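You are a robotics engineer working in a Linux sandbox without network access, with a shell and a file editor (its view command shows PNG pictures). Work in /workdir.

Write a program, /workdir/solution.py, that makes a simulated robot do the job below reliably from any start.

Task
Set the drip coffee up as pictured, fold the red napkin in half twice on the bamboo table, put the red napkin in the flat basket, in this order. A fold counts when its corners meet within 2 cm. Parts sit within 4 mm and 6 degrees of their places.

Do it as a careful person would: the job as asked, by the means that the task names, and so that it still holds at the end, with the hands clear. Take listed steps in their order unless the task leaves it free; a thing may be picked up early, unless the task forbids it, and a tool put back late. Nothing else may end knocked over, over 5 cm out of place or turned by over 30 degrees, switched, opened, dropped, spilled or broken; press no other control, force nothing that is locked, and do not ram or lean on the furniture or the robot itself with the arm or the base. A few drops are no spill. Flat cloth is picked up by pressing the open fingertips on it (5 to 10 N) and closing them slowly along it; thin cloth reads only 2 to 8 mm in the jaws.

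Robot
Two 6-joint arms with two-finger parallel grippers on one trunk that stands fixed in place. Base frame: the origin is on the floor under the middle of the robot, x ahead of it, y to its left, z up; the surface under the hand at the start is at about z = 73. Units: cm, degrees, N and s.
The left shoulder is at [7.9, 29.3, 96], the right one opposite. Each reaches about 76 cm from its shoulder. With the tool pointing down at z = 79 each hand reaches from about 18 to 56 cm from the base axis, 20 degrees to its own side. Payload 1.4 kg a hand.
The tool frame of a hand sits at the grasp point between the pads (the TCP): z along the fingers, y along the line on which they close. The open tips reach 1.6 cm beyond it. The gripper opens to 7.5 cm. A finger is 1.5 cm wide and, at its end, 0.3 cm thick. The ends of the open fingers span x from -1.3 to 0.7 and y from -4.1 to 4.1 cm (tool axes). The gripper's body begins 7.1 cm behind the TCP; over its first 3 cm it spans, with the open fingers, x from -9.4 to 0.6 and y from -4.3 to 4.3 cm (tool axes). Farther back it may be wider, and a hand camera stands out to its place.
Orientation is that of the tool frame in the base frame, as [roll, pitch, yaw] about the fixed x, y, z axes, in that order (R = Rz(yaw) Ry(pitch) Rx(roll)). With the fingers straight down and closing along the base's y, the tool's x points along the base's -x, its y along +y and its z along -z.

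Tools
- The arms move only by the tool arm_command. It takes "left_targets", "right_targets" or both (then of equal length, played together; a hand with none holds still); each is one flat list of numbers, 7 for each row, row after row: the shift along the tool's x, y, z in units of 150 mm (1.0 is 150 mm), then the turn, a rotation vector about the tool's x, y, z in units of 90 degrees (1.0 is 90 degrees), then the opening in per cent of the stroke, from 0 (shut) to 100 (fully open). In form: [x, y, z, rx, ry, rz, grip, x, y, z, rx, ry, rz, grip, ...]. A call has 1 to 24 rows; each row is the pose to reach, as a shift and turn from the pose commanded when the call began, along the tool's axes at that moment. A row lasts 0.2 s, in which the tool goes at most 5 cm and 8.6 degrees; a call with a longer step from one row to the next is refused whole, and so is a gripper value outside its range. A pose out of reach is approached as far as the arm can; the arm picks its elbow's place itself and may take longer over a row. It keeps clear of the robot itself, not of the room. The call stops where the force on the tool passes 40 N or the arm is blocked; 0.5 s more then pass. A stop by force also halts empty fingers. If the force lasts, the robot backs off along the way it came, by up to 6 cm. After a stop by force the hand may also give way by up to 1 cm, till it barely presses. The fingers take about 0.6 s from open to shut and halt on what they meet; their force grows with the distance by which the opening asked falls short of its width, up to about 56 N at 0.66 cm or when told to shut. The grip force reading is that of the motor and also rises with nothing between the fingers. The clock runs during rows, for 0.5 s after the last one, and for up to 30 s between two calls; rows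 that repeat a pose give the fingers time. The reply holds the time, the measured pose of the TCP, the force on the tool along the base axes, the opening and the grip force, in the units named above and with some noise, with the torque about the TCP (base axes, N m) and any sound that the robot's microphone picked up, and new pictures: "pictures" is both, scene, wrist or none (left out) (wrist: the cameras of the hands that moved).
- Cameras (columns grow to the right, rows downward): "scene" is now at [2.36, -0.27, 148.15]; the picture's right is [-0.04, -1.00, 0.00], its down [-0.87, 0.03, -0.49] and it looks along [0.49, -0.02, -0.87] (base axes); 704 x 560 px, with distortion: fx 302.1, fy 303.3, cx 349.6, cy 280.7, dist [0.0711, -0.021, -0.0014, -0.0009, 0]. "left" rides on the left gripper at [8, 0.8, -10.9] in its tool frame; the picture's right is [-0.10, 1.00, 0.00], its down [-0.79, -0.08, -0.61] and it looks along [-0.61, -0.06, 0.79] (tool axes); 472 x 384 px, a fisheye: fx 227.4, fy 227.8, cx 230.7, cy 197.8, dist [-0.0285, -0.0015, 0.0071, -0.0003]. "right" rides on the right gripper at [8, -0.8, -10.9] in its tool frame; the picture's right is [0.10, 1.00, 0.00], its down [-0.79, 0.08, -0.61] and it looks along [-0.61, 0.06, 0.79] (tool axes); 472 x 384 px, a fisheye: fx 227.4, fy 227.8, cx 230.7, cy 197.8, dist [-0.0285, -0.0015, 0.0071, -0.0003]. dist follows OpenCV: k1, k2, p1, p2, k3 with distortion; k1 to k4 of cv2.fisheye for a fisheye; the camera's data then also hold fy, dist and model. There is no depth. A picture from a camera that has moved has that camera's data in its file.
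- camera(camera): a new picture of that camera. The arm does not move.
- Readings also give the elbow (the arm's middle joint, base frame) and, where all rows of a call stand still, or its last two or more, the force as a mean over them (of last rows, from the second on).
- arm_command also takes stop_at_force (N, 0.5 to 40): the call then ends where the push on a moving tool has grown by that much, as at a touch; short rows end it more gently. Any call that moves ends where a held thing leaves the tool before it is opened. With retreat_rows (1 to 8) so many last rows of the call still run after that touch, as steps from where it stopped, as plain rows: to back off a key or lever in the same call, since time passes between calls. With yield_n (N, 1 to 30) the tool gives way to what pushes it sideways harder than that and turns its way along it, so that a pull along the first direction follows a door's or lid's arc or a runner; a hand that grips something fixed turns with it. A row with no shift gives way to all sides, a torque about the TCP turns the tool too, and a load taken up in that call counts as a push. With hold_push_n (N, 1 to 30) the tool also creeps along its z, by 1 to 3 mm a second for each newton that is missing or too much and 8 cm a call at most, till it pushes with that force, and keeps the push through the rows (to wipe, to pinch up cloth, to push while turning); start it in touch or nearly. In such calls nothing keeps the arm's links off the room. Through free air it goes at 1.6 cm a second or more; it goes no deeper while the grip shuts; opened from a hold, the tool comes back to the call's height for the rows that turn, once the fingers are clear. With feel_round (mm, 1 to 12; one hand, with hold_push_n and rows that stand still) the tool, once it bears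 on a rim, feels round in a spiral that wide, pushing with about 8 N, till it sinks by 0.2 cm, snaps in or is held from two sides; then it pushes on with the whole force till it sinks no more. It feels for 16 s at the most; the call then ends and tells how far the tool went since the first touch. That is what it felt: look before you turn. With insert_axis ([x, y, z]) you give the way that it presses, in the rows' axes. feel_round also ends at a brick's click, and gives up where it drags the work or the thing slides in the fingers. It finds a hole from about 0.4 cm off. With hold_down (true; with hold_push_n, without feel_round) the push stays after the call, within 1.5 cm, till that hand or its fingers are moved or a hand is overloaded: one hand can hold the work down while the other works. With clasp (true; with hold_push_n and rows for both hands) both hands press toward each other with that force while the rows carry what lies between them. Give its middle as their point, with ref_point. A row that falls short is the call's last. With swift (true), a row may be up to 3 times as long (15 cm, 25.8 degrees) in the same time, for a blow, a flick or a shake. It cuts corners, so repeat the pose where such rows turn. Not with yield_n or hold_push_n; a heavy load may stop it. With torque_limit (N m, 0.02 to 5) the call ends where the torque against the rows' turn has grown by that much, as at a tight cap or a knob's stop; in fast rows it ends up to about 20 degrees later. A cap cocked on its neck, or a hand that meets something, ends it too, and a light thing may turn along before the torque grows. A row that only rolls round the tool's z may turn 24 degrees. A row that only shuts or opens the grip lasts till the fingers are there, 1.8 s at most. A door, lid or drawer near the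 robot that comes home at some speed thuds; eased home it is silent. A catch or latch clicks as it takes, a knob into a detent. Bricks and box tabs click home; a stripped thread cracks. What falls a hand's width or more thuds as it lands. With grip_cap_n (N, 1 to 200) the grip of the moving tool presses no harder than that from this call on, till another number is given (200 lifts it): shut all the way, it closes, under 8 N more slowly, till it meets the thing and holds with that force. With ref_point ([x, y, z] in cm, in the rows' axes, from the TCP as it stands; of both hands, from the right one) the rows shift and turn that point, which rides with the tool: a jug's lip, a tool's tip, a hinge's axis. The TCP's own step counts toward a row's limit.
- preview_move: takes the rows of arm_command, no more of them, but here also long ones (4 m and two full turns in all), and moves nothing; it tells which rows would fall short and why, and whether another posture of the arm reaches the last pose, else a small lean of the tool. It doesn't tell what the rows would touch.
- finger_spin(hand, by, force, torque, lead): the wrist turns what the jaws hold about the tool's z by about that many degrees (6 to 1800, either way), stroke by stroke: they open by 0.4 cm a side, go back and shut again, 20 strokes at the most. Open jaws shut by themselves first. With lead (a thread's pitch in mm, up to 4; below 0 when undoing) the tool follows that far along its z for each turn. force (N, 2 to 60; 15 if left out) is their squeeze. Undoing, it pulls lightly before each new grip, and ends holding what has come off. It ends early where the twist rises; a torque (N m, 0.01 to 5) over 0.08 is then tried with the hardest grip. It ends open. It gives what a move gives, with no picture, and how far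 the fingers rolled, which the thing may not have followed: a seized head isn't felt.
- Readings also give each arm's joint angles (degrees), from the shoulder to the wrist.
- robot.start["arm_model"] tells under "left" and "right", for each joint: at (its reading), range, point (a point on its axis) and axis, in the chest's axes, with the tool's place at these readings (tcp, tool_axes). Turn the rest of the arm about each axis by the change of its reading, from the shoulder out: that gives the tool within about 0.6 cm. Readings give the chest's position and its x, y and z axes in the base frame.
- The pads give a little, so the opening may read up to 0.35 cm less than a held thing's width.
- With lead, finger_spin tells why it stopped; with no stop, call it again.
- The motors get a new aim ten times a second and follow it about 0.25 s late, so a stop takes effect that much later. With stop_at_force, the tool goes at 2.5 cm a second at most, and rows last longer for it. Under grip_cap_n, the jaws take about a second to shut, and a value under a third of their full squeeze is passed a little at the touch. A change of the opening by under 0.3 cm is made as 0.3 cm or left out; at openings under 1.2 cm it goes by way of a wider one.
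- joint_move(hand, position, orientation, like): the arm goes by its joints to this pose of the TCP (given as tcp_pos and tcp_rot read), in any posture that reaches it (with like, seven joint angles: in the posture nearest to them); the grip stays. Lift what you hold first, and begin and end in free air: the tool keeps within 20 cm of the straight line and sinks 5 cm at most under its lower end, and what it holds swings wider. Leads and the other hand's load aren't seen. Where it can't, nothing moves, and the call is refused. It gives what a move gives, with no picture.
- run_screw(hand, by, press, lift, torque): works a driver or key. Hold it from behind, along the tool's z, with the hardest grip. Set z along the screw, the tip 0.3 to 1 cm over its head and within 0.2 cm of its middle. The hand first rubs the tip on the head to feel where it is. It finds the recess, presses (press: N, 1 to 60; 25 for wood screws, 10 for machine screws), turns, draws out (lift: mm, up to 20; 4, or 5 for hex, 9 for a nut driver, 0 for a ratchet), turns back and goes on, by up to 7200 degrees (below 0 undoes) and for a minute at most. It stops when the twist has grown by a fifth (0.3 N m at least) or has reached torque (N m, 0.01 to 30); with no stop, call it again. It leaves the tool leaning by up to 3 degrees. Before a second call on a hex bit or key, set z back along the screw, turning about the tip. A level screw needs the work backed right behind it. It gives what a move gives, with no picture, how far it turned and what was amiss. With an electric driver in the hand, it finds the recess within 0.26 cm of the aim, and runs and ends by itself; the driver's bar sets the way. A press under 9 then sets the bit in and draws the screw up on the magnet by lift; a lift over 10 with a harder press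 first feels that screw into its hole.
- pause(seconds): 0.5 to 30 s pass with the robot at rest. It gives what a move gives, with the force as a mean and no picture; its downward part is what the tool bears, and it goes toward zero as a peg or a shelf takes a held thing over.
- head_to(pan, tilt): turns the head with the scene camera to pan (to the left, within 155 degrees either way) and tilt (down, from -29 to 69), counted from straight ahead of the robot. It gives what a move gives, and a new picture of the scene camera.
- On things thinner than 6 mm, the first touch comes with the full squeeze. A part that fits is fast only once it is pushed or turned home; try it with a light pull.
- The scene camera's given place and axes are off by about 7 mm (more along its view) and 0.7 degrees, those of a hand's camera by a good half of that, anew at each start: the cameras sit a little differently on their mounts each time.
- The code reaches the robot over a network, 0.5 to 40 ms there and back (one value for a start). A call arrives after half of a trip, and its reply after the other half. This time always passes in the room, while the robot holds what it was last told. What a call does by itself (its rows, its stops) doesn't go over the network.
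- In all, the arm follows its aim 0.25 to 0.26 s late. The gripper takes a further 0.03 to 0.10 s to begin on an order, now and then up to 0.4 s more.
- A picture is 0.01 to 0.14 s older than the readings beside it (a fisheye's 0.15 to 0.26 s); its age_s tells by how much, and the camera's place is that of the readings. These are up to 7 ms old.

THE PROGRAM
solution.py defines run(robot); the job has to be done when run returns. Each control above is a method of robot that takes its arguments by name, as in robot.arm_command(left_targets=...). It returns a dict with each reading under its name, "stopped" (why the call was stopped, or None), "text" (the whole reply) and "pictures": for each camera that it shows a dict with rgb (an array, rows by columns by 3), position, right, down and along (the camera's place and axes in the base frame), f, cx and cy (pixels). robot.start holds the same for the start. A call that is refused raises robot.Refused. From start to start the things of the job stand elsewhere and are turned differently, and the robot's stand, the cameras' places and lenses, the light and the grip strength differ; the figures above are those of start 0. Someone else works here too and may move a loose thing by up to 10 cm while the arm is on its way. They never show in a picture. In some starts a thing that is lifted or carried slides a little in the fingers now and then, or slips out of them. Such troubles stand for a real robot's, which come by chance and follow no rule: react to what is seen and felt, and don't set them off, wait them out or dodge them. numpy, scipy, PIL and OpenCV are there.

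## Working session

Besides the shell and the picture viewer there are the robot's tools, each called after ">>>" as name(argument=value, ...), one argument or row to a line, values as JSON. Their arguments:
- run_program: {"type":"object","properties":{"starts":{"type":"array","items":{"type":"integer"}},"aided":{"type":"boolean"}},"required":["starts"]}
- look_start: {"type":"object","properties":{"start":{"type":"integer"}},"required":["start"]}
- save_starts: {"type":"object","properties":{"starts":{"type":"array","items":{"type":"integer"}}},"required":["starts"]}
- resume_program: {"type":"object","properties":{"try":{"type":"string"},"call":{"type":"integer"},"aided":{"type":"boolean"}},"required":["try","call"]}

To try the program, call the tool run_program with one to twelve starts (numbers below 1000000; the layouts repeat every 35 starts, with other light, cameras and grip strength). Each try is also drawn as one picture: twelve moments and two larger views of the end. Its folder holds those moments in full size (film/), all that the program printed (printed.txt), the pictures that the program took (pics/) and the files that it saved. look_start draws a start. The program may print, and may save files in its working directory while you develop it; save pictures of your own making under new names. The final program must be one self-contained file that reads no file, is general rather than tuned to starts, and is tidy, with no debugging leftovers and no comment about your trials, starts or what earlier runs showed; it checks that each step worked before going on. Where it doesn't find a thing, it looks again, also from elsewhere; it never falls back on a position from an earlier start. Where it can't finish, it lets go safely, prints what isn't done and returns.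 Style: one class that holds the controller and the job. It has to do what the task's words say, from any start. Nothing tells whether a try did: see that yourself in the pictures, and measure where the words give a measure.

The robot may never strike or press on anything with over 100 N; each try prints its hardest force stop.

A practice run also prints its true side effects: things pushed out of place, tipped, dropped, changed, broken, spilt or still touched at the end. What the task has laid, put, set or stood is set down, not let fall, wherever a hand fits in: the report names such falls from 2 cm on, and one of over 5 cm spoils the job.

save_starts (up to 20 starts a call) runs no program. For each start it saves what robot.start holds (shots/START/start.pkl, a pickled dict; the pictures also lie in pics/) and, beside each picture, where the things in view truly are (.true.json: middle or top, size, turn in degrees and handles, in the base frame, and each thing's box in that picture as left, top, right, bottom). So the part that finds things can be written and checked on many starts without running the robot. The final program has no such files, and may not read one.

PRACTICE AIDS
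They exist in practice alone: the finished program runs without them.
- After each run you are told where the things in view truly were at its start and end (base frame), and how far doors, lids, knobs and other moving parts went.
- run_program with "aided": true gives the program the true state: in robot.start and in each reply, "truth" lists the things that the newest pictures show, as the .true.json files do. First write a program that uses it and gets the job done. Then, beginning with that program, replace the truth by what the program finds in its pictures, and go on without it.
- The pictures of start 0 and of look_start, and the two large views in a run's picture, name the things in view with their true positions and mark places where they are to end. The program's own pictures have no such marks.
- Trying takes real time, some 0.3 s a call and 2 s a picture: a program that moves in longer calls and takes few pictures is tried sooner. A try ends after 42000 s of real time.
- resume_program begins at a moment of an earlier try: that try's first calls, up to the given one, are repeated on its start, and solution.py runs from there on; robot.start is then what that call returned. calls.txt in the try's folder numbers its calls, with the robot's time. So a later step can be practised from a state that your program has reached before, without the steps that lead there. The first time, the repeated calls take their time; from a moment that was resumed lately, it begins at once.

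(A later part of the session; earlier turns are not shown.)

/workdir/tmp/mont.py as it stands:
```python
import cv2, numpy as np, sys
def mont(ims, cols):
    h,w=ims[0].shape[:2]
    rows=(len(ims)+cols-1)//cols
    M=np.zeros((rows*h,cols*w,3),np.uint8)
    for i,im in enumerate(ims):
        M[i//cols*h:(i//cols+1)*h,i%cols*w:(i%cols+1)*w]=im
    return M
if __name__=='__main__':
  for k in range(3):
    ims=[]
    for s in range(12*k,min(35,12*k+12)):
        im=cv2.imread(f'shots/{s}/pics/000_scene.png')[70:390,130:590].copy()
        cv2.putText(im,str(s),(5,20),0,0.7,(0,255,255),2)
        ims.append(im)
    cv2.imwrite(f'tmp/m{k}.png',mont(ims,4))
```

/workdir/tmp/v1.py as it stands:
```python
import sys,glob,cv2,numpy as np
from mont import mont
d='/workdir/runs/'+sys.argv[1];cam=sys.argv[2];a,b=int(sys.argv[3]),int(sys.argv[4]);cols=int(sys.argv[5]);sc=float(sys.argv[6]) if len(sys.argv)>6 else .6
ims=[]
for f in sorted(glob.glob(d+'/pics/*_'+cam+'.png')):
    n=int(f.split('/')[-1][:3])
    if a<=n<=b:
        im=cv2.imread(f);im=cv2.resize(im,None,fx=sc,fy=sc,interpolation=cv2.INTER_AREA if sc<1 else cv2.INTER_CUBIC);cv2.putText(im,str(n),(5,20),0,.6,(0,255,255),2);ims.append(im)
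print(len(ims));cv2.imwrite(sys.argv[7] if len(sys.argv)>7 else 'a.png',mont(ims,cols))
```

```bash
cd /workdir; cat src/70_napkin.py
```

```text
    # ------------------------------------------------------------ the napkin

    def find_napkin(self):
        """Looks the table over and finds the napkin; returns its length along its yaw and its width."""
        self.survey()
        picture, eye = self.pictures['scene'], self.eye('scene')
        spots = cloth_spots(picture, eye)
        if len(spots) * PITCH ** 2 < 100:
            raise RuntimeError('not found: napkin')
        self.corners, frame = cloth_corners(spots, self.yaw)
        self.cloth, self.yaw = spots[::7], heading(frame[:2, 0])
        self.edge = table_edge(picture, eye, frame[1, 3])
        return np.ptp(carry(invert(frame), spots)[:, :2], axis=0)

    def fit_open_napkin(self):
        for quarter in range(4):
            yaw = heading(self.corners[2:].sum(0) - self.corners[:2].sum(0)) + 90 * quarter
            self.put('napkin', flat_frame(self.cloth.mean(0), yaw), [0.5, 0.5, 0.02, 0.1, 0.1, 2])
            if self.see('scene', 'napkin'):
                self.corners = np.roll(carry(self.pose('napkin'), CORNERS), quarter, 0)
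                return
        del self.anchor['napkin']

    def spot_corner(self, hand, frame, side, within):
        """The shift that puts a frame on a corner in a hand's last picture, or None; cloth lies toward x and side."""
        picture, eye = self.pictures[hand], self.eye(hand)
        spots = carry(invert(frame), cloth_spots(picture, eye))[:, :2] * [1, side]
        spots = spots[(abs(spots - 1.5) < within + 2).all(1)]
        if len(spots) < 40:
            return None
        corner = spots[np.argmin(spots.sum(1))]
        for axis in (0, 1):
            along = spots[abs(spots[:, 1 - axis] - corner[1 - axis] - 1.3) < 0.7]
            corner[axis] = np.quantile(along[:, axis], 0.02) if len(along) else corner[axis]
        found = frame @ shift(corner[0], side * corner[1])
        around = carry(invert(eye) @ found, [[x, side * y, 0] for x, y in itertools.product((-0.9, 0, 1), repeat=2)])
        if abs(corner).max() < within and sample(picture['clear'], project(picture, around)).min() > 0.9:
            return (found - frame)[:3, 3]
        return None

    def spot_side(self, hand, frame, _, within):
        """Does the same for the middle of a side of the folded napkin."""
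        x, y, _ = carry(invert(frame), cloth_spots(self.pictures[hand], self.eye(hand))).T
        pinched = abs(y - FOLD_INSET) < 2
        if np.sum((x < 8) & pinched) * PITCH ** 2 < 7:
            return None
        middle = np.array([np.quantile(x[pinched], 0.01), np.quantile(y[x < 8], [0.01, 0.99]).mean()])
        return frame[:3, :2] @ middle if abs(middle).max() < within else None

    def gauge(self, hand, frame, within):
        """Learns a hand's height from how large the check looks beside a corner; tells whether it lies flat there."""
        def miss(x):
            eye = self.eye(hand, x)
            ways = rays @ eye[:3, :3].T
            spots = eye[:3, 3] + ways * (patch[2, 3] - eye[2, 3]) / ways[:, 2:]
            return (norm(spots[:2] - spots[2:], axis=1) / 2 - CHECK) / 0.04

        step = self.spot_corner(hand, frame, SIDE[hand], within)
        if step is None:
            return False
        patch = shift(*step) @ frame @ shift(2.7, 3.7 * SIDE[hand], 0.15)
        steps = check_steps(self.pictures[hand], self.eye(hand), patch)
        if steps is not None:
            rays = carry(invert(self.eye(hand)) @ patch, np.column_stack([[*steps, *-steps], np.zeros(4)]))
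            self.learn(miss, hand)
        return steps is not None

    def track(self, frames, doubts, side, hem=True):
        """Corrects the hands' frames on their corners; a corner not yet seen moves with the other."""
        spot = self.spot_corner if hem else self.spot_side
        steps = {hand: spot(hand, frames[hand], side * SIDE[hand], doubt) for hand, doubt in doubts.items()}
        for (hand, step), other in zip(steps.items(), reversed(steps.values())):
            if step is not None:
                frames[hand], doubts[hand] = shift(*step) @ frames[hand], max(doubts[hand] / 2, 1.5)
            elif other is not None and doubts[hand] > 3:
                frames[hand] = shift(*other) @ frames[hand]
            else:
                doubts[hand] = min(1.5 * doubts[hand], 6)

    def lead(self, *aims, level=(), upright=10, onward=(0, 0, 0), **options):
        """Moves the hands' fingertips through spots, each hand tilted so that it has room there and a step onward."""
        ways = {hand: [] for hand in aims[0]}
        for aim in aims:
            tools, tilts = ease(aim, self.poses(), self.tilts, level, self.tools(), 0, upright, onward)
            self.tilts.update(tilts)
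            for hand, way in ways.items():
                way.append(self.reading_for(hand, tools[hand]))
        if not self.glide(ways, **options):
            for hand in ways:
                self.settle(hand)
            self.glide({hand: way[-1:] for hand, way in ways.items()}, **options)
            if self.reading['stopped'] or max(norm((tools[hand] - self.tool(hand))[:3, 3]) for hand in ways) > 3:
                raise RuntimeError('the arms did not get to where they were sent')
        return tools

    def press(self, ways, share, force):
        """Presses open fingers down and rolls each hand until both bear, the one toward its way the more by a share."""
        rolls, steps = dict.fromkeys(ways, 0.0), dict.fromkeys(ways, 1.2)
        for tries in range(8):
            rows = {}
            for hand, roll in rolls.items():
                tips = shift(*carry(self.aim[hand], TIPS)) @ turn(2, heading(ways[hand]))
                rolled = tips @ turn(1, roll) @ invert(tips) @ self.aim[hand]
                rows[hand] = [(rolled, self.gap[hand])] * (5 if tries else 10)
            self.play(rows, hold_push_n=force)
            for hand, before in rolls.items():
                miss = share - self.lever(hand, ways[hand]) / (self.gap[hand] / 2)
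                steps[hand] = max(steps[hand] * (0.6 if miss * before < 0 else 1), 0.3)
                rolls[hand] = np.sign(miss) * steps[hand] * (miss < -0.5 or miss > 0.5 and steps[hand] > 0.3)
            if not any(rolls.values()):
                break
        for hand in (hand for hand, roll in rolls.items() if share and not roll):
            self.learn(lambda x: self.on_table(hand, ways[hand], x), hand)

    def on_table(self, hand, way, x):
        """The misfit of a pressed hand whose finger toward way stands on the cloth, and the other on the table."""
        tool = self.tool(hand, x)
        roll = np.degrees(tool[2, 1]) * np.sign(tool[:3, 1] @ way)
        return np.array([(carry(tool, TIPS)[2] - TABLE - 0.05) / 0.25, (roll - 1.3) / 1.0])

    def lever(self, hand, way):
        """How far toward way from the middle of the fingertips the table bears on them."""
        push = np.array(self.reading[hand + '_force'])
        moment = 100 * np.array(self.reading[hand + '_moment']) - np.cross(self.tool(hand)[:3, :3] @ TIPS, push)
        return moment @ np.cross(way, [0, 0, 1]) / max(push[2], 3)

    def holds_cloth(self, hand):
        return self.gap[hand] == 0 and 0.07 < self.reading[hand + '_finger_gap'] < 2.0 and not self.load(hand)

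    def pinch(self, frames, facings, insets, layers, deep, upright=10, retries=2):
        """Gathers cloth between the fingers and lifts it a little. Returns how far along y the hands hold it.

        Each hand has a frame on a hem, with x into the cloth, and pinches at an inset along its y. The inner finger
        stands deep on the cloth while the outer one sweeps up the hem from the table.
        """
        def aim(hand):
            return carry(frames[hand], [deep - wide / 2, insets[hand], 0]), heading(ways[hand]) + 90 * facings[hand]

        def over(hand, z):
            (spot, yaw), (swing, lean, _) = aim(hand), self.tilts[hand]
            spot = spot + carry(turn(2, yaw + swing), [-z * np.tan(np.radians(lean)) - 0.012 * lean, 0, z])
            return tips_pose(spot, yaw + swing, lean, -(1 + 0.8 * layers) * facings[hand])

        def tilt(guesses):
            aims = {hand: aim(hand) for hand in frames}
            self.tilts.update(ease(aims, self.poses(), guesses, frames, self.tools(), wide, upright)[1])

        def closing(hand, start, gap):
            pose, gap = gathering(self.aim[hand], ways[hand], start, gap, lower, follow)
            creep = (layers == 2) * (0.42 + 1.68 * np.tan(np.radians(self.tilts[hand][1]))) * (start - gap) / wide
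            return shift(*carry(turn(2, aim(hand)[1]), [-creep, 0, 0])) @ pose, gap

        (wide, share, lower, follow), height = PINCHES[layers], 0.5 * layers - 0.3
        ways, doubts = {hand: frame[:3, 0] for hand, frame in frames.items()}, dict.fromkeys(frames, min(3 + layers, 5))
        tilt(None)
        for hand in frames:
            self.travel(hand, over(hand, 9), gap=wide, look=True)
        for z in (height + 4, height + 1):
            self.track(frames, doubts, 1, layers < 4)
            tilt(self.tilts)
            self.glide({hand: [self.reading_for(hand, over(hand, z))] for hand in frames}, speed=2.0, look=True)
        self.anchor.pop('napkin', None)
        self.track(frames, doubts, 1, layers < 4)
        if max(doubts.values()) >= 6:
            raise RuntimeError("the napkin's hem is not where it was")
        for hand, _ in itertools.product(frames, range(2)):
            if norm((over(hand, height + 0.7) - self.tool(hand))[:2, 3]) > 0.2:
                self.nudge(hand, over(hand, height + 0.7))
        held = {hand: insets[hand] + carry(self.tool(hand) - over(hand, height + 0.7), TIPS) @ frame[:3, 1]
                for hand, frame in frames.items()}
        self.press(ways, share, PINCH_FORCE)
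        for _ in range(4):
            starts = {hand: self.reading[hand + '_finger_gap'] for hand in frames}
            steps = [*np.linspace(1, 0, int(max(starts.values()) / 0.35) + 2)[1:], 0, 0]
            rows = {hand: [closing(hand, start, start * step) for step in steps] for hand, start in starts.items()}
            if self.play(rows, look=True, hold_push_n=PINCH_FORCE):
                break
        self.rise(frames, 3, 0)
        empty = {hand: frame for hand, frame in frames.items() if not self.holds_cloth(hand)}
        if empty and not retries:
            raise RuntimeError('the fingers did not catch the napkin')
        return held | self.pinch(empty, facings, insets, layers, deep, upright, retries - 1) if empty else held

    def near_corners(self):
        """A frame in the middle of the near side with x along the napkin, and like frames on that side's ends."""
        yaw = heading(self.corners[2:].sum(0) - self.corners[:2].sum(0))
        ends = {hand: flat_frame(corner, yaw) for hand, corner in zip(SIDE, self.corners)}
        return flat_frame(self.corners[:2].mean(0), yaw), ends

    def align(self, tools):
        for (hand, goal), _ in itertools.product(tools.items(), range(2)):
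            if abs(goal - self.tool(hand))[:3, 3].max() > 0.25:
                self.nudge(hand, goal)

    def strain(self):
        """How much closer the hands should be: more than the taut hem between them holds them back."""
        way = turn(2, heading(carry(self.tool('left') - self.tool('right'), TIPS)))[:3, 0]
        pull = sum(side * way @ (self.read(hand) - self.aim[hand])[:3, 3] for hand, side in SIDE.items())
        return pull + 0.5 if pull > 0.35 else 0

    def open_toward(self, moves, gap):
        """Opens the fingers while each hand makes a small move."""
        shares = [*np.linspace(0, 1, int(5 + max(map(norm, moves.values()))))[1:], 1]
        rows = {hand: [(shift(*move * share) @ self.aim[hand], gap * share) for share in shares]
                for hand, move in moves.items()}
        if not self.play(rows, look=True):
            self.play({hand: [(self.aim[hand], gap)] * 3 for hand in moves}, look=True)

    def rise(self, hands, height, gap=None, back=0.0):
        """Lifts hands, and draws them back along their lean by a share of the height."""
        ways = {hand: [shift(*self.aim[hand][:2, 2] * -back * height, height) @ self.aim[hand]] for hand in hands}
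        self.glide(ways, gap=gap, speed=1.5, look=True)
        for hand in hands:
            self.settle(hand)

    def retire(self, hands, height, leaving=None):
        """Takes hands up off the cloth, and then those that are leaving toward their own sides."""
        self.rise(hands, height, back=0.5)
        aims = {}
        for hand in leaving or hands:
            spot, yaw = carry(self.tool(hand), TIPS), heading(-self.tool(hand)[:2, 0])
            aims[hand] = np.array([0.55 * spot[0] + 16, spot[1] - 17 * SIDE[hand], TABLE + 17]), 0.6 * yaw
        self.lead(aims)

    def touch(self, aims, onward, gap=0.0, roll=0.0):
        """Presses fingertips on the cloth at spots, the hands leaning as little as lets them move onward."""
        ends = {hand: (spot + onward, yaw) for hand, (spot, yaw) in aims.items()}
        self.tilts.update(ease(ends, self.poses(), None, aims, self.tools(), 3, 4)[1])
        for z in (6, 2.2):
            poses = {}
            for hand, (spot, yaw) in aims.items():
                swing, lean, _ = self.tilts[hand]
                above = spot + carry(turn(2, yaw + swing), [-z * np.tan(np.radians(lean)), 0, z])
                poses[hand] = tips_pose(above, yaw + swing, lean, roll)
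            self.glide({hand: [self.reading_for(hand, poses[hand])] for hand in aims}, gap=gap, speed=2.0, look=z < 3)
        self.align(poses)
        self.play({hand: [(self.aim[hand], gap)] * 10 for hand in aims}, look=True, hold_push_n=SLIDE_FORCE)

    def smooth(self, corner, facing, lift):
        """Strokes a creased hem flat toward a corner, a frame with x into the cloth.

        One finger of the left hand holds the cloth down while the other, higher by lift, opens over the hem.
        """
        way, start, end = corner[:3, 0], 1.3, 7.4
        aim = carry(corner, [end - 0.5 - start / 2, 1.6 * facing, 0]), heading(way) + 90 * facing
        self.touch({'left': aim}, -3 * way, start, facing * np.degrees(lift / (start + 0.3)))
        gaps = np.minimum(np.arange(start + 0.4, end + 0.8, 0.4), end)
        rows = [gathering(self.aim['left'], way, start, gap, -lift, 0.55) for gap in gaps]
        self.play({'left': rows}, look=True, hold_push_n=SLIDE_FORCE)

    def draw_back(self, facings, width, room):
        """Slides the napkin under shut fingers from the table's edge and the trunk, until its near hem has room."""
        start = self.near_corners()[0]
        way = start[:3, 0] * (max(self.edge + room, 27) - self.corners[:2, 0].min())
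        if way[0] > 1.5:
            self.anchor.pop('napkin', None)
            for hand, pose in ease(line_aims(start, 11, 12, width + 4, facings), self.poses())[0].items():
                self.travel(hand, pose, gap=0)
            self.touch(line_aims(start, 13, 0, width, facings), way)
            self.glide({hand: [shift(*way) @ self.aim[hand]] for hand in facings}, speed=0.8, hold_push_n=SLIDE_FORCE)
            self.rise(facings, 8)
            self.corners += way

    def first_fold(self):
        """Lifts the napkin by its near corners, lays its lower half down and the upper half back on it."""
        def aims(frame, x, z):
            return line_aims(frame, x, z, width, facings)

        def over(x, z):
            """The hands over the lower corners, short of them by the cloth that their fingers have gathered."""
            short = {'left': (3.4 + 0.07 * max(self.tilts['left'][1] - 29, 0), -0.05), 'right': (2.5, 1.2)}
            return {hand: (carry(ends[hand], [x + along, held[hand] + aside, z]), heading(site[:2, 0]) + 90)
                    for hand, (along, aside) in short.items()}

        self.fit_open_napkin()
        self.draw_back({'left': -0.5, 'right': 0.5}, 22, 3.5)
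        facings, site = {'left': 1, 'right': 1}, strip_site(self.poses(), self.edge, self.corners[:, 1].max())
        start, frames = self.near_corners()
        lean = ease(line_aims(site, 4, 3, 27.5, facings), self.poses(), None, SIDE)[1]['left'][1]
        held = self.pinch(frames, facings, {'left': -1.4, 'right': 1.2}, 1, 3.5, np.clip(lean - 5, 10, 24))
        width, hang = norm(self.corners[0] - self.corners[1]) + held['left'] - held['right'], SQUARE - 2.6
        self.lead(aims(start, 4, 6), aims(start, 7, 17), aims(start, 9, hang + 2), speed=2.0, look=True)
        swing = (blend(start @ shift(9), site @ shift(-2), share) for share in (0.25, 0.5, 0.75, 1))
        self.lead(*(aims(frame, 0, hang + 2) for frame in swing), speed=2.0, look=True)
        for tries in range(3):
            if tries:
                self.lead(aims(site, 10, hang - 10), aims(site, -2, hang + 2), speed=2.0)
            self.lead(*(aims(site, x, hang - down) for x, down in ((3.5, 3), (10, 10), (17, 17))), speed=1.5, look=True)
            ends = {hand: site @ shift(y=-SIDE[hand] * SQUARE / 2) for hand in SIDE}
            doubts, flat = dict.fromkeys(SIDE, 6), False
            for x, z in ((8, 6.5), (3, 3.2)):
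                self.track(ends, doubts, 1)
                self.lead(over(x, z), level=SIDE if z < 5 else (), speed=1.5, look=True)
                doubts['left'] = max(doubts['left'], 4)
                flat |= self.gauge('left', ends['left'], doubts['left'])
            if flat:
                break
        self.track(ends, doubts, 1)
        self.lead(over(0, 2), level=SIDE, speed=1.5, look=True)
        self.track(ends, doubts, 1)
        ends = {hand: end @ shift(y=SIDE[hand] * self.strain() / 2) for hand, end in ends.items()}
        self.align(self.lead(over(0, 2), level=SIDE, speed=1.0))
        self.open_toward(dict.fromkeys(SIDE, -0.9 * site[:3, 0]), 3)
        self.retire(SIDE, 6, ['right'])
        self.park('right')
        self.yaw = heading(site[:2, 1])
        self.flatten({'left': ends['right'] @ turn(2, 90)})

    def flatten(self, frames):
        """Strokes along the crease that a pinch has left at the strip's near open corner."""
        doubts = {'left': 4}
        for z in (9, 5):
            aims = {'left': (carry(frames['left'], [3, -1.5, z]), heading(frames['left'][:2, 0]) - 90)}
            self.travel('left', ease(aims, self.poses(), None, SIDE, self.tools())[0]['left'], gap=5, look=True)
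            self.track(frames, doubts, 1)
        self.smooth(frames['left'], -1, 0.45)
        self.rise(['left'], 7)

    def take_open_corner(self):
        """Pinches the strip's two loose layers, and tells where it holds them.

        A first pinch only creases them alike. It is repeated for as long as the jaws feel too much or too little.
        """
        depths = 3.5, 3.0, 2.7, 3.2, 2.9
        for tries, deep in enumerate(depths, 1):
            self.draw_back({'left': -0.5}, 0, 4.4)
            frames = {'left': self.near_corners()[1]['left']}
            held = self.pinch(frames, {'left': -1}, {'left': -1.0}, 2, deep, 8)
            gap, force = self.reading['left_finger_gap'], self.reading['left_finger_force']
            if tries == len(depths) or tries > 1 and 0.26 - 0.002 * force < gap < 0.5:
                return held
            self.open_toward({'left': -0.9 * frames['left'][:3, 0]}, 3)
            self.rise(['left'], 6)
            self.flatten(frames)
            self.find_napkin()

    def shortfall(self, corner, length):
        """How much nearer than length the fold lies to a corner in the left hand's last picture."""
        x, y, _ = carry(invert(corner), cloth_spots(self.pictures['left'], self.eye('left'))).T
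        beside = x[(y > 1.5) & (y < 4)]
        return length - np.quantile(beside, 0.996) if len(beside) > 300 else 0

    def second_fold(self):
        """Lifts the strip's near end over to its far end, and lays it again where the fold is not in the middle."""
        def over(x, z, hands=SIDE):
            return {hand: (carry(ends[hand], [short - x, wide * (hand == 'right') - held[hand] + 0.25, z]),
                           heading(way) + 90 * facings[hand]) for hand in hands}

        def follow():
            """Keeps track of the far corner, which the upper half may drag along; tells how far it has gone ahead."""
            before, doubts['left'] = ends['left'], max(doubts['left'], 2.5)
            self.track(ends, doubts, -1)
            ends['right'] = ends['left']
            return way @ (ends['left'] - before)[:3, 3]

        facings, held = {'left': -1, 'right': 1}, self.take_open_corner()
        start, frames = self.near_corners()
        way = start[:3, 0]
        self.go('left', tips_pose([*carry(self.tool('left'), TIPS)[:2], TABLE + 1.3], heading(way) - 90, 44), speed=2.0)
        held |= self.pinch({'right': frames['right']}, facings, {'right': 1.2}, 2, 3.5, 20)
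        back = max(self.corners[2:, 0].mean() - max(47, self.edge + 18), 0)
        ends, doubts = dict.fromkeys(SIDE, flat_frame(self.corners[3] - back * way, heading(way) + 180)), {'left': 7}
        short, wide, style = 3.25, 13.5, dict(level=['left'], upright=4, onward=1.5 * way, speed=1.5, look=True)
        self.lead(over(short - 24.8, 6), speed=1.5, look=True)
        wide -= self.strain()
        self.lead(over(short - 20.8, 10), over(short - 14.3, 11), **style)
        follow()
        descent = LANDING
        for spare in reversed(range(3)):
            beyond = 0
            for x, z, length, weight in descent:
                wide -= self.strain()
                self.lead(over(x, z), **style)
                dragged = follow() > 0.7
                beyond += weight and weight * self.shortfall(ends['left'], length)
            if not spare or not dragged and (spare < 2 or abs(beyond) < 0.5):
                break
            short += np.clip(beyond, -1.0, 1.5) if spare == 2 else 0
            descent = LANDING[1 if dragged or beyond > 0 else 2:]
        wide -= self.strain()
        self.align(self.lead(over(0, 1.6, ['right']), **style))
        self.open_toward({'right': 1.5 * way}, 3)
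        self.retire(['right'], 7)
        self.align(self.lead(over(0, 1.1, ['left']), **{**style, 'upright': 6}))
        self.open_toward({'left': 1.2 * way + [0, 0, 0.3]}, 3.5)
        self.rise(['left'], 6)
        self.smooth(ends['left'], 1, 0.2)
        self.retire(['left'], 7)

    def fold(self):
        """Folds the napkin until its outline is that of four layers."""
        for _ in range(3):
            length, width = self.find_napkin()
            if max(length, width) < 21:
                return
            if length < 26 or 21 < width < 26:
                break
            (self.first_fold if width > 21 else self.second_fold)()
        raise RuntimeError('the napkin does not lie fit for folding')

    def swivel(self, start, end):
        """Slides and turns the folded napkin from one frame to another under the left hand's open fingertips."""
        def way(yaw, z=0.0):
            return [tips_pose(carry(frame, [0, 0, z]), heading(frame[:2, 0]) + yaw, 3) for frame in frames]

        def effort(yaw):
            return sum(norm(strains('left', pose, 7, poses)) + abs(joints('left', pose)[5]) / 100 for pose in way(yaw))

        poses, frames = self.poses(), [blend(start, end, share) for share in np.linspace(0, 1, 5)]
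        yaw = min(range(-180, 180, 10), key=effort)
        self.travel('left', way(yaw, 7)[0], gap=7, look=True)
        self.go('left', way(yaw, 2.5)[0], speed=2.0)
        for before, *steps in (frames[:3], frames[2:]):
            self.press({'left': self.tool('left')[:3, 1] * [1, 1, 0]}, 0, SLIDE_FORCE)
            tools = (step @ invert(before) @ self.tool('left') for step in steps)
            self.go('left', *tools, speed=1.3, look=True, hold_push_n=SLIDE_FORCE)
        self.retire(['left'], 7)
        self.yaw += 0.8 * untwist(invert(start) @ end)[5]

    def lane(self):
        """How far ahead the folded napkin passes between the table's edge and the server."""
        nearest = carry(self.pose('server'), [[x, y, 0] for x in (-6.4, 6.4) for y in (-4.7, 4.7)])[:, 0].min()
        return max(min(self.pose('basket')[0, 3], nearest - 12.5, 45), self.edge + 10)

    def line_up(self):
        """Brings the folded napkin into its lane, within the right hand's reach and with its last fold ahead."""
        x = self.lane()
        end = flat_frame([x, max(30 - np.sqrt(49 ** 2 - (x - 6) ** 2), -5)], 95)
        for _ in range(3):
            start = flat_frame(self.cloth.mean(0), self.yaw)
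            if norm((end - start)[:3, 3]) < 5 and abs(untwist(invert(start) @ end)[5]) < 25:
                return
            self.swivel(start, end)
            self.find_napkin()

    def draw_into_basket(self):
        """Draws the folded napkin by its last fold over the table and the basket's rim."""
        spine, deep = self.near_corners()[0], 2.2
        self.pinch({'right': spine}, {'right': -1}, {'right': FOLD_INSET}, 4, deep)
        start, basket = flat_frame(carry(self.tool('right'), TIPS), heading(spine[:2, 0]) + 180), self.pose('basket')
        end = flat_frame(basket[:3, 3], (heading(basket[:2, 0]) + 45) % 90 - 135)
        gate = np.array([self.lane() - FOLD_INSET / 2, min(end[1, 3] + 19, start[1, 3] - 4), TABLE])
        rim = carry(end, [-10, 0.3 * carry(invert(end), gate)[1] + FOLD_INSET, 0])
        askew, ahead, yaws = heading([7, FOLD_INSET]), np.hypot(8.2 - deep, FOLD_INSET), [heading(end[:2, 0])]
        for _ in range(4):
            goal = end[:3, 3] + ahead * turn(2, yaws[-1])[:3, 0]
            path = [start[:3, 3], carry(start, [2, 0, 0]), gate, rim, (rim + goal) / 2, goal, goal]
            yaws = trailing(path, heading(start[:2, 0]) - askew)
        aims = [{'right': (spot + [0, 0, z], yaw + askew + 90)}
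                for spot, yaw, z in zip(path[1:], yaws, (3.5, 3.5, 6, 6, 3.5, 2))]
        self.lead(*aims[:3], speed=1.2, look=True)
        self.lead(*aims[3:5], speed=1.2, look=True)
        self.align(self.lead(aims[5], level=['right'], speed=1.0, look=True))
        self.open_toward({'right': 0.6 * turn(2, yaws[-1] + askew)[:3, 0]}, 3.2)
        self.rise(['right'], 8)
        self.yaw = yaws[-1] + askew + 180

    def share_in_basket(self):
        self.find_napkin()
        return np.mean(abs(carry(invert(self.pose('basket')), self.cloth)[:, :2]).max(1) < 11)

    def stow(self):
        if self.share_in_basket() < 0.1:
            self.line_up()
            self.draw_into_basket()
        if self.share_in_basket() < 0.9:
            raise RuntimeError('the napkin does not lie in the basket')
```

```bash
cd /workdir; cat src/60_coffee.py; cat src/80_run.py
```

```text
    # ------------------------------------------------------------ the coffee

    def off_seat(self, name, aside=(0, 0, 0)):
        """A part's distance from its place, or from a spot aside of it, level and in height, and its tilt."""
        miss = invert(shift(*aside) @ seat(name, self.poses())) @ self.pose(name)
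        return norm(miss[:2, 3]), miss[2, 3], np.degrees(np.arccos(min(miss[2, 2], 1)))

    def sunk(self, name):
        """Whether the press has dipped into the cup, where little of it shows."""
        if name != 'press' or 'phin' not in self.anchor:
            return False
        level, height, _ = self.off_seat(name)
        return level < 1.5 and height < STACKING[name][2] + 0.8

    def between_pads(self, hand, name, x):
        held = invert(self.tool(hand, x)) @ self.pose(name, x)
        return np.array([carry(held, [0, 0, GRIPS[name][1] + 1])[1] / 0.06, held[1, 2] / np.radians(0.7)])

    def holds(self, hand, width):
        return abs(self.reading[hand + '_finger_gap'] - width) < 0.7

    def withdraw(self, hand, rise, **options):
        """Draws a hand back from a thing: upward, and along the fingers where they lean."""
        start = self.tool(hand)
        back = -start[:3, 2] * [1, 1, 0]
        self.go(hand, shift(*(back * rise * 0.7)) @ shift(z=rise) @ start, speed=1.5, **options)

    def sighted(self, name, hand):
        """Whether a thing is where it should be; if the hand's last picture missed it, it looks from higher up."""
        if name in self.missed:
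            self.go(hand, shift(z=6) @ self.tool(hand), speed=2.0, look=True)
        return name not in self.missed

    def grasp(self, name, hand, grip, width, above):
        """Comes down on a thing and closes the fingers on it; grip gives the hand's pose from the thing's."""
        def goal(rise=0.0):
            return shift(z=rise) @ grip(self.pose(name))

        self.park('left' if hand == 'right' else 'right')
        planned = self.pose(name)[:3, 3]
        self.travel(hand, goal(above), gap=opening(width), look=True)
        if not self.sighted(name, hand) or norm(self.pose(name)[:3, 3] - planned) > 1.5:
            raise RuntimeError(f'the {name} has been moved')
        self.go(hand, goal(above), goal(0.3), speed=1.5, look=True)
        for _ in range(5):
            if (abs(goal() - self.tool(hand))[:3, 3] < [0.2, 0.2, 0.3]).all():
                break
            self.nudge(hand, goal(), look=True)
        if norm((goal() - self.tool(hand))[:3, 3]) > 0.7:
            raise RuntimeError(f'the {name} is not between the fingers')
        self.fingers(hand, width + 0.5, 2, grip_cap_n=GRIP_FORCE)
        self.fingers(hand, 0, 1, grip_cap_n=GRIP_FORCE)
        if not self.holds(hand, width):
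            raise RuntimeError(f'the fingers missed the {name}')

    def take(self, name, hand, lean, yaw):
        """Grips a part and lifts it a little."""
        width, height = GRIPS[name]
        self.grasp(name, hand, lambda pose: grip_pose(name, pose[:3, 3], yaw, lean), width, HEIGHTS[name] - height + 3)
        self.origin = self.pose(name)[:3, 3], yaw
        self.forget(name, 1, [0.15, 0.15, 0.03, 1.5, 1.5, 0])
        self.learn(lambda x: self.between_pads(hand, name, x), hand, name)
        self.hand_over(name, hand)
        self.go(hand, shift(z=2) @ self.tool(hand), speed=1.0, look=True)

    def holding_at(self, hand, foot, yaw):
        """The hand's pose that has the held part at foot, as upright as the arm's reach allows."""
        back = invert(self.load(hand)[1])
        back = turn(2, 90 - heading(back[:2, 1])) @ back
        poses = [shift(*foot) @ turn(2, yaw) @ turn(1, -tilt) @ back for tilt in range(9)]
        return max(poses, key=lambda pose: min(leeway(hand, pose), 2))

    def let_go(self, name, hand, rest):
        """Opens the fingers on a part that should come to rest at the given pose, and looks at it."""
        self.fingers(hand, GRIPS[name][0] + 0.5, 3)
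        self.put(name, rest, [0.12, 0.12, 0.1, 1.5, 1.5, 0])
        self.missed.discard(name)
        self.fingers(hand, min(GRIPS[name][0] + 1.3, STROKE), 2, look=True)
        self.withdraw(hand, HEIGHTS[name] - GRIPS[name][1] + 2, look=True)

    def set_down(self, name, hand, yaw):
        """Brings the held part over its place, lowers it in and lets go.

        The hand's camera tells least how far away the part is, so further tries aim a little nearer and farther.
        """
        depth, aside = STACKING[name][2], np.zeros(3)

        def over(rise):
            return self.holding_at(hand, seat(name, self.poses())[:3, 3] + aside + [0, 0, rise], yaw)

        def step(rise, wiggle=0.0):
            for support in supports(name):
                self.loosen(support, 0.02 + wiggle / 5, 0.15)
            self.nudge(hand, over(rise), wiggle, look=True)
            return self.off_seat(name, aside)[:2]

        self.travel(hand, over(depth + 2), supports(name), speed=2.0, look=True)
        if 'server' in self.missed:
            self.survey()
            self.travel(hand, over(depth + 2), supports(name), speed=2.0, look=True)
        for attempt, farther in enumerate((0, -0.2, 0.2, 0, -0.4, 0.4)):
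            aside = farther * turn(2, yaw)[:3, 0]
            level, height, _ = self.off_seat(name, aside)
            for _ in range(7):
                if level < 0.1 and depth + 0.15 < height < depth + 1.0:
                    break
                level, height = step(max(depth + 0.6, height - 0.7))
            stalls = 0
            while height > (0.5 if name == 'press' else 0.15) and stalls < (1 if height < 0.3 else 3):
                before = height
                level, height = step(max(height - 0.9, -0.2), (0.2 + 0.04 * attempt) * stalls)
                stalls += height > before - 0.12
            if height < max(0.35, depth / 4):
                break
            self.go(hand, shift(z=max(depth + 1 - height, 0.8)) @ self.tool(hand), speed=0.7, look=True)
        else:
            raise RuntimeError(f'the {name} does not go into its place')
        self.let_go(name, hand, seat(name, self.poses()))

    def stand(self, name, hand, foot, yaw):
        """Stands a held part on a free spot."""
        self.travel(hand, self.holding_at(hand, foot + [0, 0, 1.5], yaw), speed=2.0, look=True)
        for _ in range(5):
            if self.pose(name)[2, 3] > foot[2] + 0.15:
                self.nudge(hand, self.holding_at(hand, foot, yaw), look=True)
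        self.let_go(name, hand, shift(*self.pose(name)[:2, 3], foot[2]))

    def set_aside(self, name):
        foot, hand, lean, yaw_up, yaw_down = plan_aside(name, self.poses(), self.cloth, self.edge)
        self.take(name, hand, lean, yaw_up)
        self.stand(name, hand, foot, yaw_down)

    def inspect(self, name):
        """Looks at a dropped part from close by and from two sides; tells whether it stands, or learns how it lies."""
        spot = middle_of(name, self.pose(name))
        hand, merits = 'left' if spot[1] > 0 else 'right', 0
        self.park('left' if hand == 'right' else 'right')
        self.put_upright(name, spot, 1)
        for sides, swing in enumerate((-40, 40)):
            aim = spot + [0, 0, 8], heading(outward(hand, spot)) + swing
            self.travel(hand, ease({hand: aim}, self.poses(), gap=STROKE)[0][hand], gap=STROKE, look=True)
            stands = name not in self.missed and (not sides or stands)
            fits = [fit_on_table(self.pictures[hand], self.eye(hand), name, way, 1) for way in fallen_poses(name, spot)]
            merits += np.array([score + share for score, share, _ in fits])
        if not stands:
            self.put(name, fits[np.argmax(merits)][2], table_doubt(fits[np.argmax(merits)][2], 0.5, 4, 0.2))
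            self.missed.discard(name)
        if not stands and not self.see(hand, name):
            raise RuntimeError(f'the {name} is not where it seemed to have fallen')
        return stands

    def turn_up(self, name):
        """Takes a fallen part by its waist and puts it down nearer to upright."""
        hand, start, end = plan_righting(name, self.poses(), self.cloth, self.edge)
        grip = invert(self.pose(name)) @ start
        self.grasp(name, hand, lambda pose: pose @ grip, GRIPS[name][0], 5)
        self.origin = np.append(carry(end, PAD)[:2], TABLE), heading(end[:2, 1]) - 90
        self.forget(name, 1, [0.15, 0.15, 0.15, 3, 3, 0])
        self.learn(lambda x: self.between_pads(hand, name, x), hand, name)
        self.hand_over(name, hand)
        self.travel(hand, shift(z=2) @ end, speed=2.0, look=True)
        for _ in range(4):
            self.nudge(hand, grounded(name, self.pose(name)) @ invert(self.load(hand)[1]), look=True)
        pose = self.pose(name)
        self.let_go(name, hand, pose if has_fallen(name, pose) else shift(*pose[:2, 3], TABLE))

    def recover(self, name):
        """Stands a dropped part up again if it has fallen over."""
        for _ in range(4):
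            if self.inspect(name):
                self.dropped.remove(name)
                return
            self.turn_up(name)
        raise RuntimeError(f'the {name} does not stand')

    def slide_server(self, way, hand, width, grip):
        """Grips a ring of the empty server and slides it over the table."""
        self.grasp('server', hand, lambda pose: pose @ grip, width, 4)
        self.put('server', way[-1], [0.8, 0.8, 0.02, 0.1, 0.1, 5])
        self.go(hand, *(pose @ grip for pose in way[1:]), speed=0.7)
        self.fingers(hand, opening(width))
        self.withdraw(hand, 4, look=True)
        self.survey()

    def make_room(self):
        """Brings the empty server's rings within easy reach; the part nearest to it may have to give way."""
        for _ in range(3):
            poses = self.poses()
            merit = seating_merit(poses)
            slide = plan_slide(poses, self.cloth, merit + 0.6 if merit > 0 else 2) if merit < 3.3 else None
            if slide:
                self.slide_server(*slide)
            elif merit > 0:
                return
            else:
                self.set_aside(min(STACKING, key=lambda name: norm((poses[name] - poses['server'])[:3, 3])))
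        if seating_merit(self.poses()) < 0:
            raise RuntimeError('the server is out of reach')

    def place(self, name):
        def plan():
            return plan_part(name, self.poses(), seat(name, self.poses())[:3, 3])

        if name in self.dropped:
            self.recover(name)
        merit, hand, lean, yaw_up, yaw_down = plan()
        if merit < 0:
            self.set_aside(name)
            merit, hand, lean, yaw_up, yaw_down = plan()
        if merit < 0:
            raise RuntimeError(f'there is no room to handle the {name}')
        self.take(name, hand, lean, yaw_up)
        self.set_down(name, hand, yaw_down)
        if not self.sighted(name, hand) or (np.abs(self.off_seat(name)) > [0.4, 0.4, 5]).any():
            raise RuntimeError(f'the {name} does not sit in its place')
        self.placed.append(name)

    # ------------------------------------------------------------ the whole job

    def release(self):
        """Sets down what the hands hold, and lets go."""
        pinching = [hand for hand in SIDE if self.holds_cloth(hand)]
        if pinching:
            for hand in pinching:
                self.settle(hand)
            drop = min(clearance([self.tool(hand)], 0, self.poses()) for hand in pinching) - 2
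            self.glide({hand: [shift(z=-max(drop, 0)) @ self.aim[hand]] for hand in pinching}, speed=1.5)
        for hand in SIDE:
            if self.load(hand):
                name = self.load(hand)[0]
                self.go(hand, shift(z=STACKING[name][2] + 1.5) @ self.tool(hand), speed=1.0)
                self.stand(name, hand, *self.origin)
            elif self.gap[hand] == 0:
                self.fingers(hand, min(self.reading[hand + '_finger_gap'] + 2, STROKE))
                self.withdraw(hand, 3)

    def attempt(self, step, *arguments):
        """Does a step of the job; after a trouble it lets go, looks and tries again. Tells whether it is done."""
        for tries in range(4):
            try:
                if tries:
                    self.release()
                    for hand in SIDE:
                        self.forget((hand, 'offset'), 1, np.full(6, 0.5))
                    self.survey()
                step(*arguments)
                return True
            except (RuntimeError, self.robot.Refused) as trouble:
                print(trouble)
        return False

    def begin(self):
        self.find_napkin()
        self.fixtures['card'] = shift(*self.pose('server')[:3, 3]) @ CARD

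    def finish(self):
        self.release()
        for hand in sorted(SIDE, key=lambda hand: self.read(hand)[0, 3]):
            self.park(hand)

    def run(self):
        for hand in SIDE:
            self.see_fingers(hand, self.robot.start['pictures'][hand])
        steps = [('finding the things', self.begin), ('making room', self.make_room),
                 *((f'setting up the {name}', self.place, name) for name in STACKING),
                 ('folding the napkin', self.fold), ('putting the napkin in the basket', self.stow)]
        while steps and self.attempt(*steps[0][1:]):
            del steps[0]
        for _ in range(2):
            with contextlib.suppress(RuntimeError, self.robot.Refused):
                self.finish()
        print('Not done: ' + ', '.join(words for words, *_ in steps) if steps else 'Done.')


def run(robot):
    Job(robot).run()
```

```bash
cd /workdir/tmp; ls ../runs | grep 057; python v1.py 057_start1409 left 237 277 5 0.8 a.png; python v1.py 057_start1420 right 141 172 5 0.8 b.png; cat ../runs/057_start1420/printed.txt; cat ../runs/057_start1409/printed.txt
```

```text
057_start1402
057_start1405
057_start1407
057_start1409
057_start1411
057_start1412
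057_start1415
057_start1417
057_start1420
057_start1422
057_start1426
057_start1434
16
12
the tumbler slipped out of the fingers
the tea slipped out of the fingers
the tea is not where it seemed to have fallen
there is no room to stand the tea up
there is no room to stand the tea up
Not done: setting up the tea, folding the napkin, putting the napkin in the basket
Done.
```

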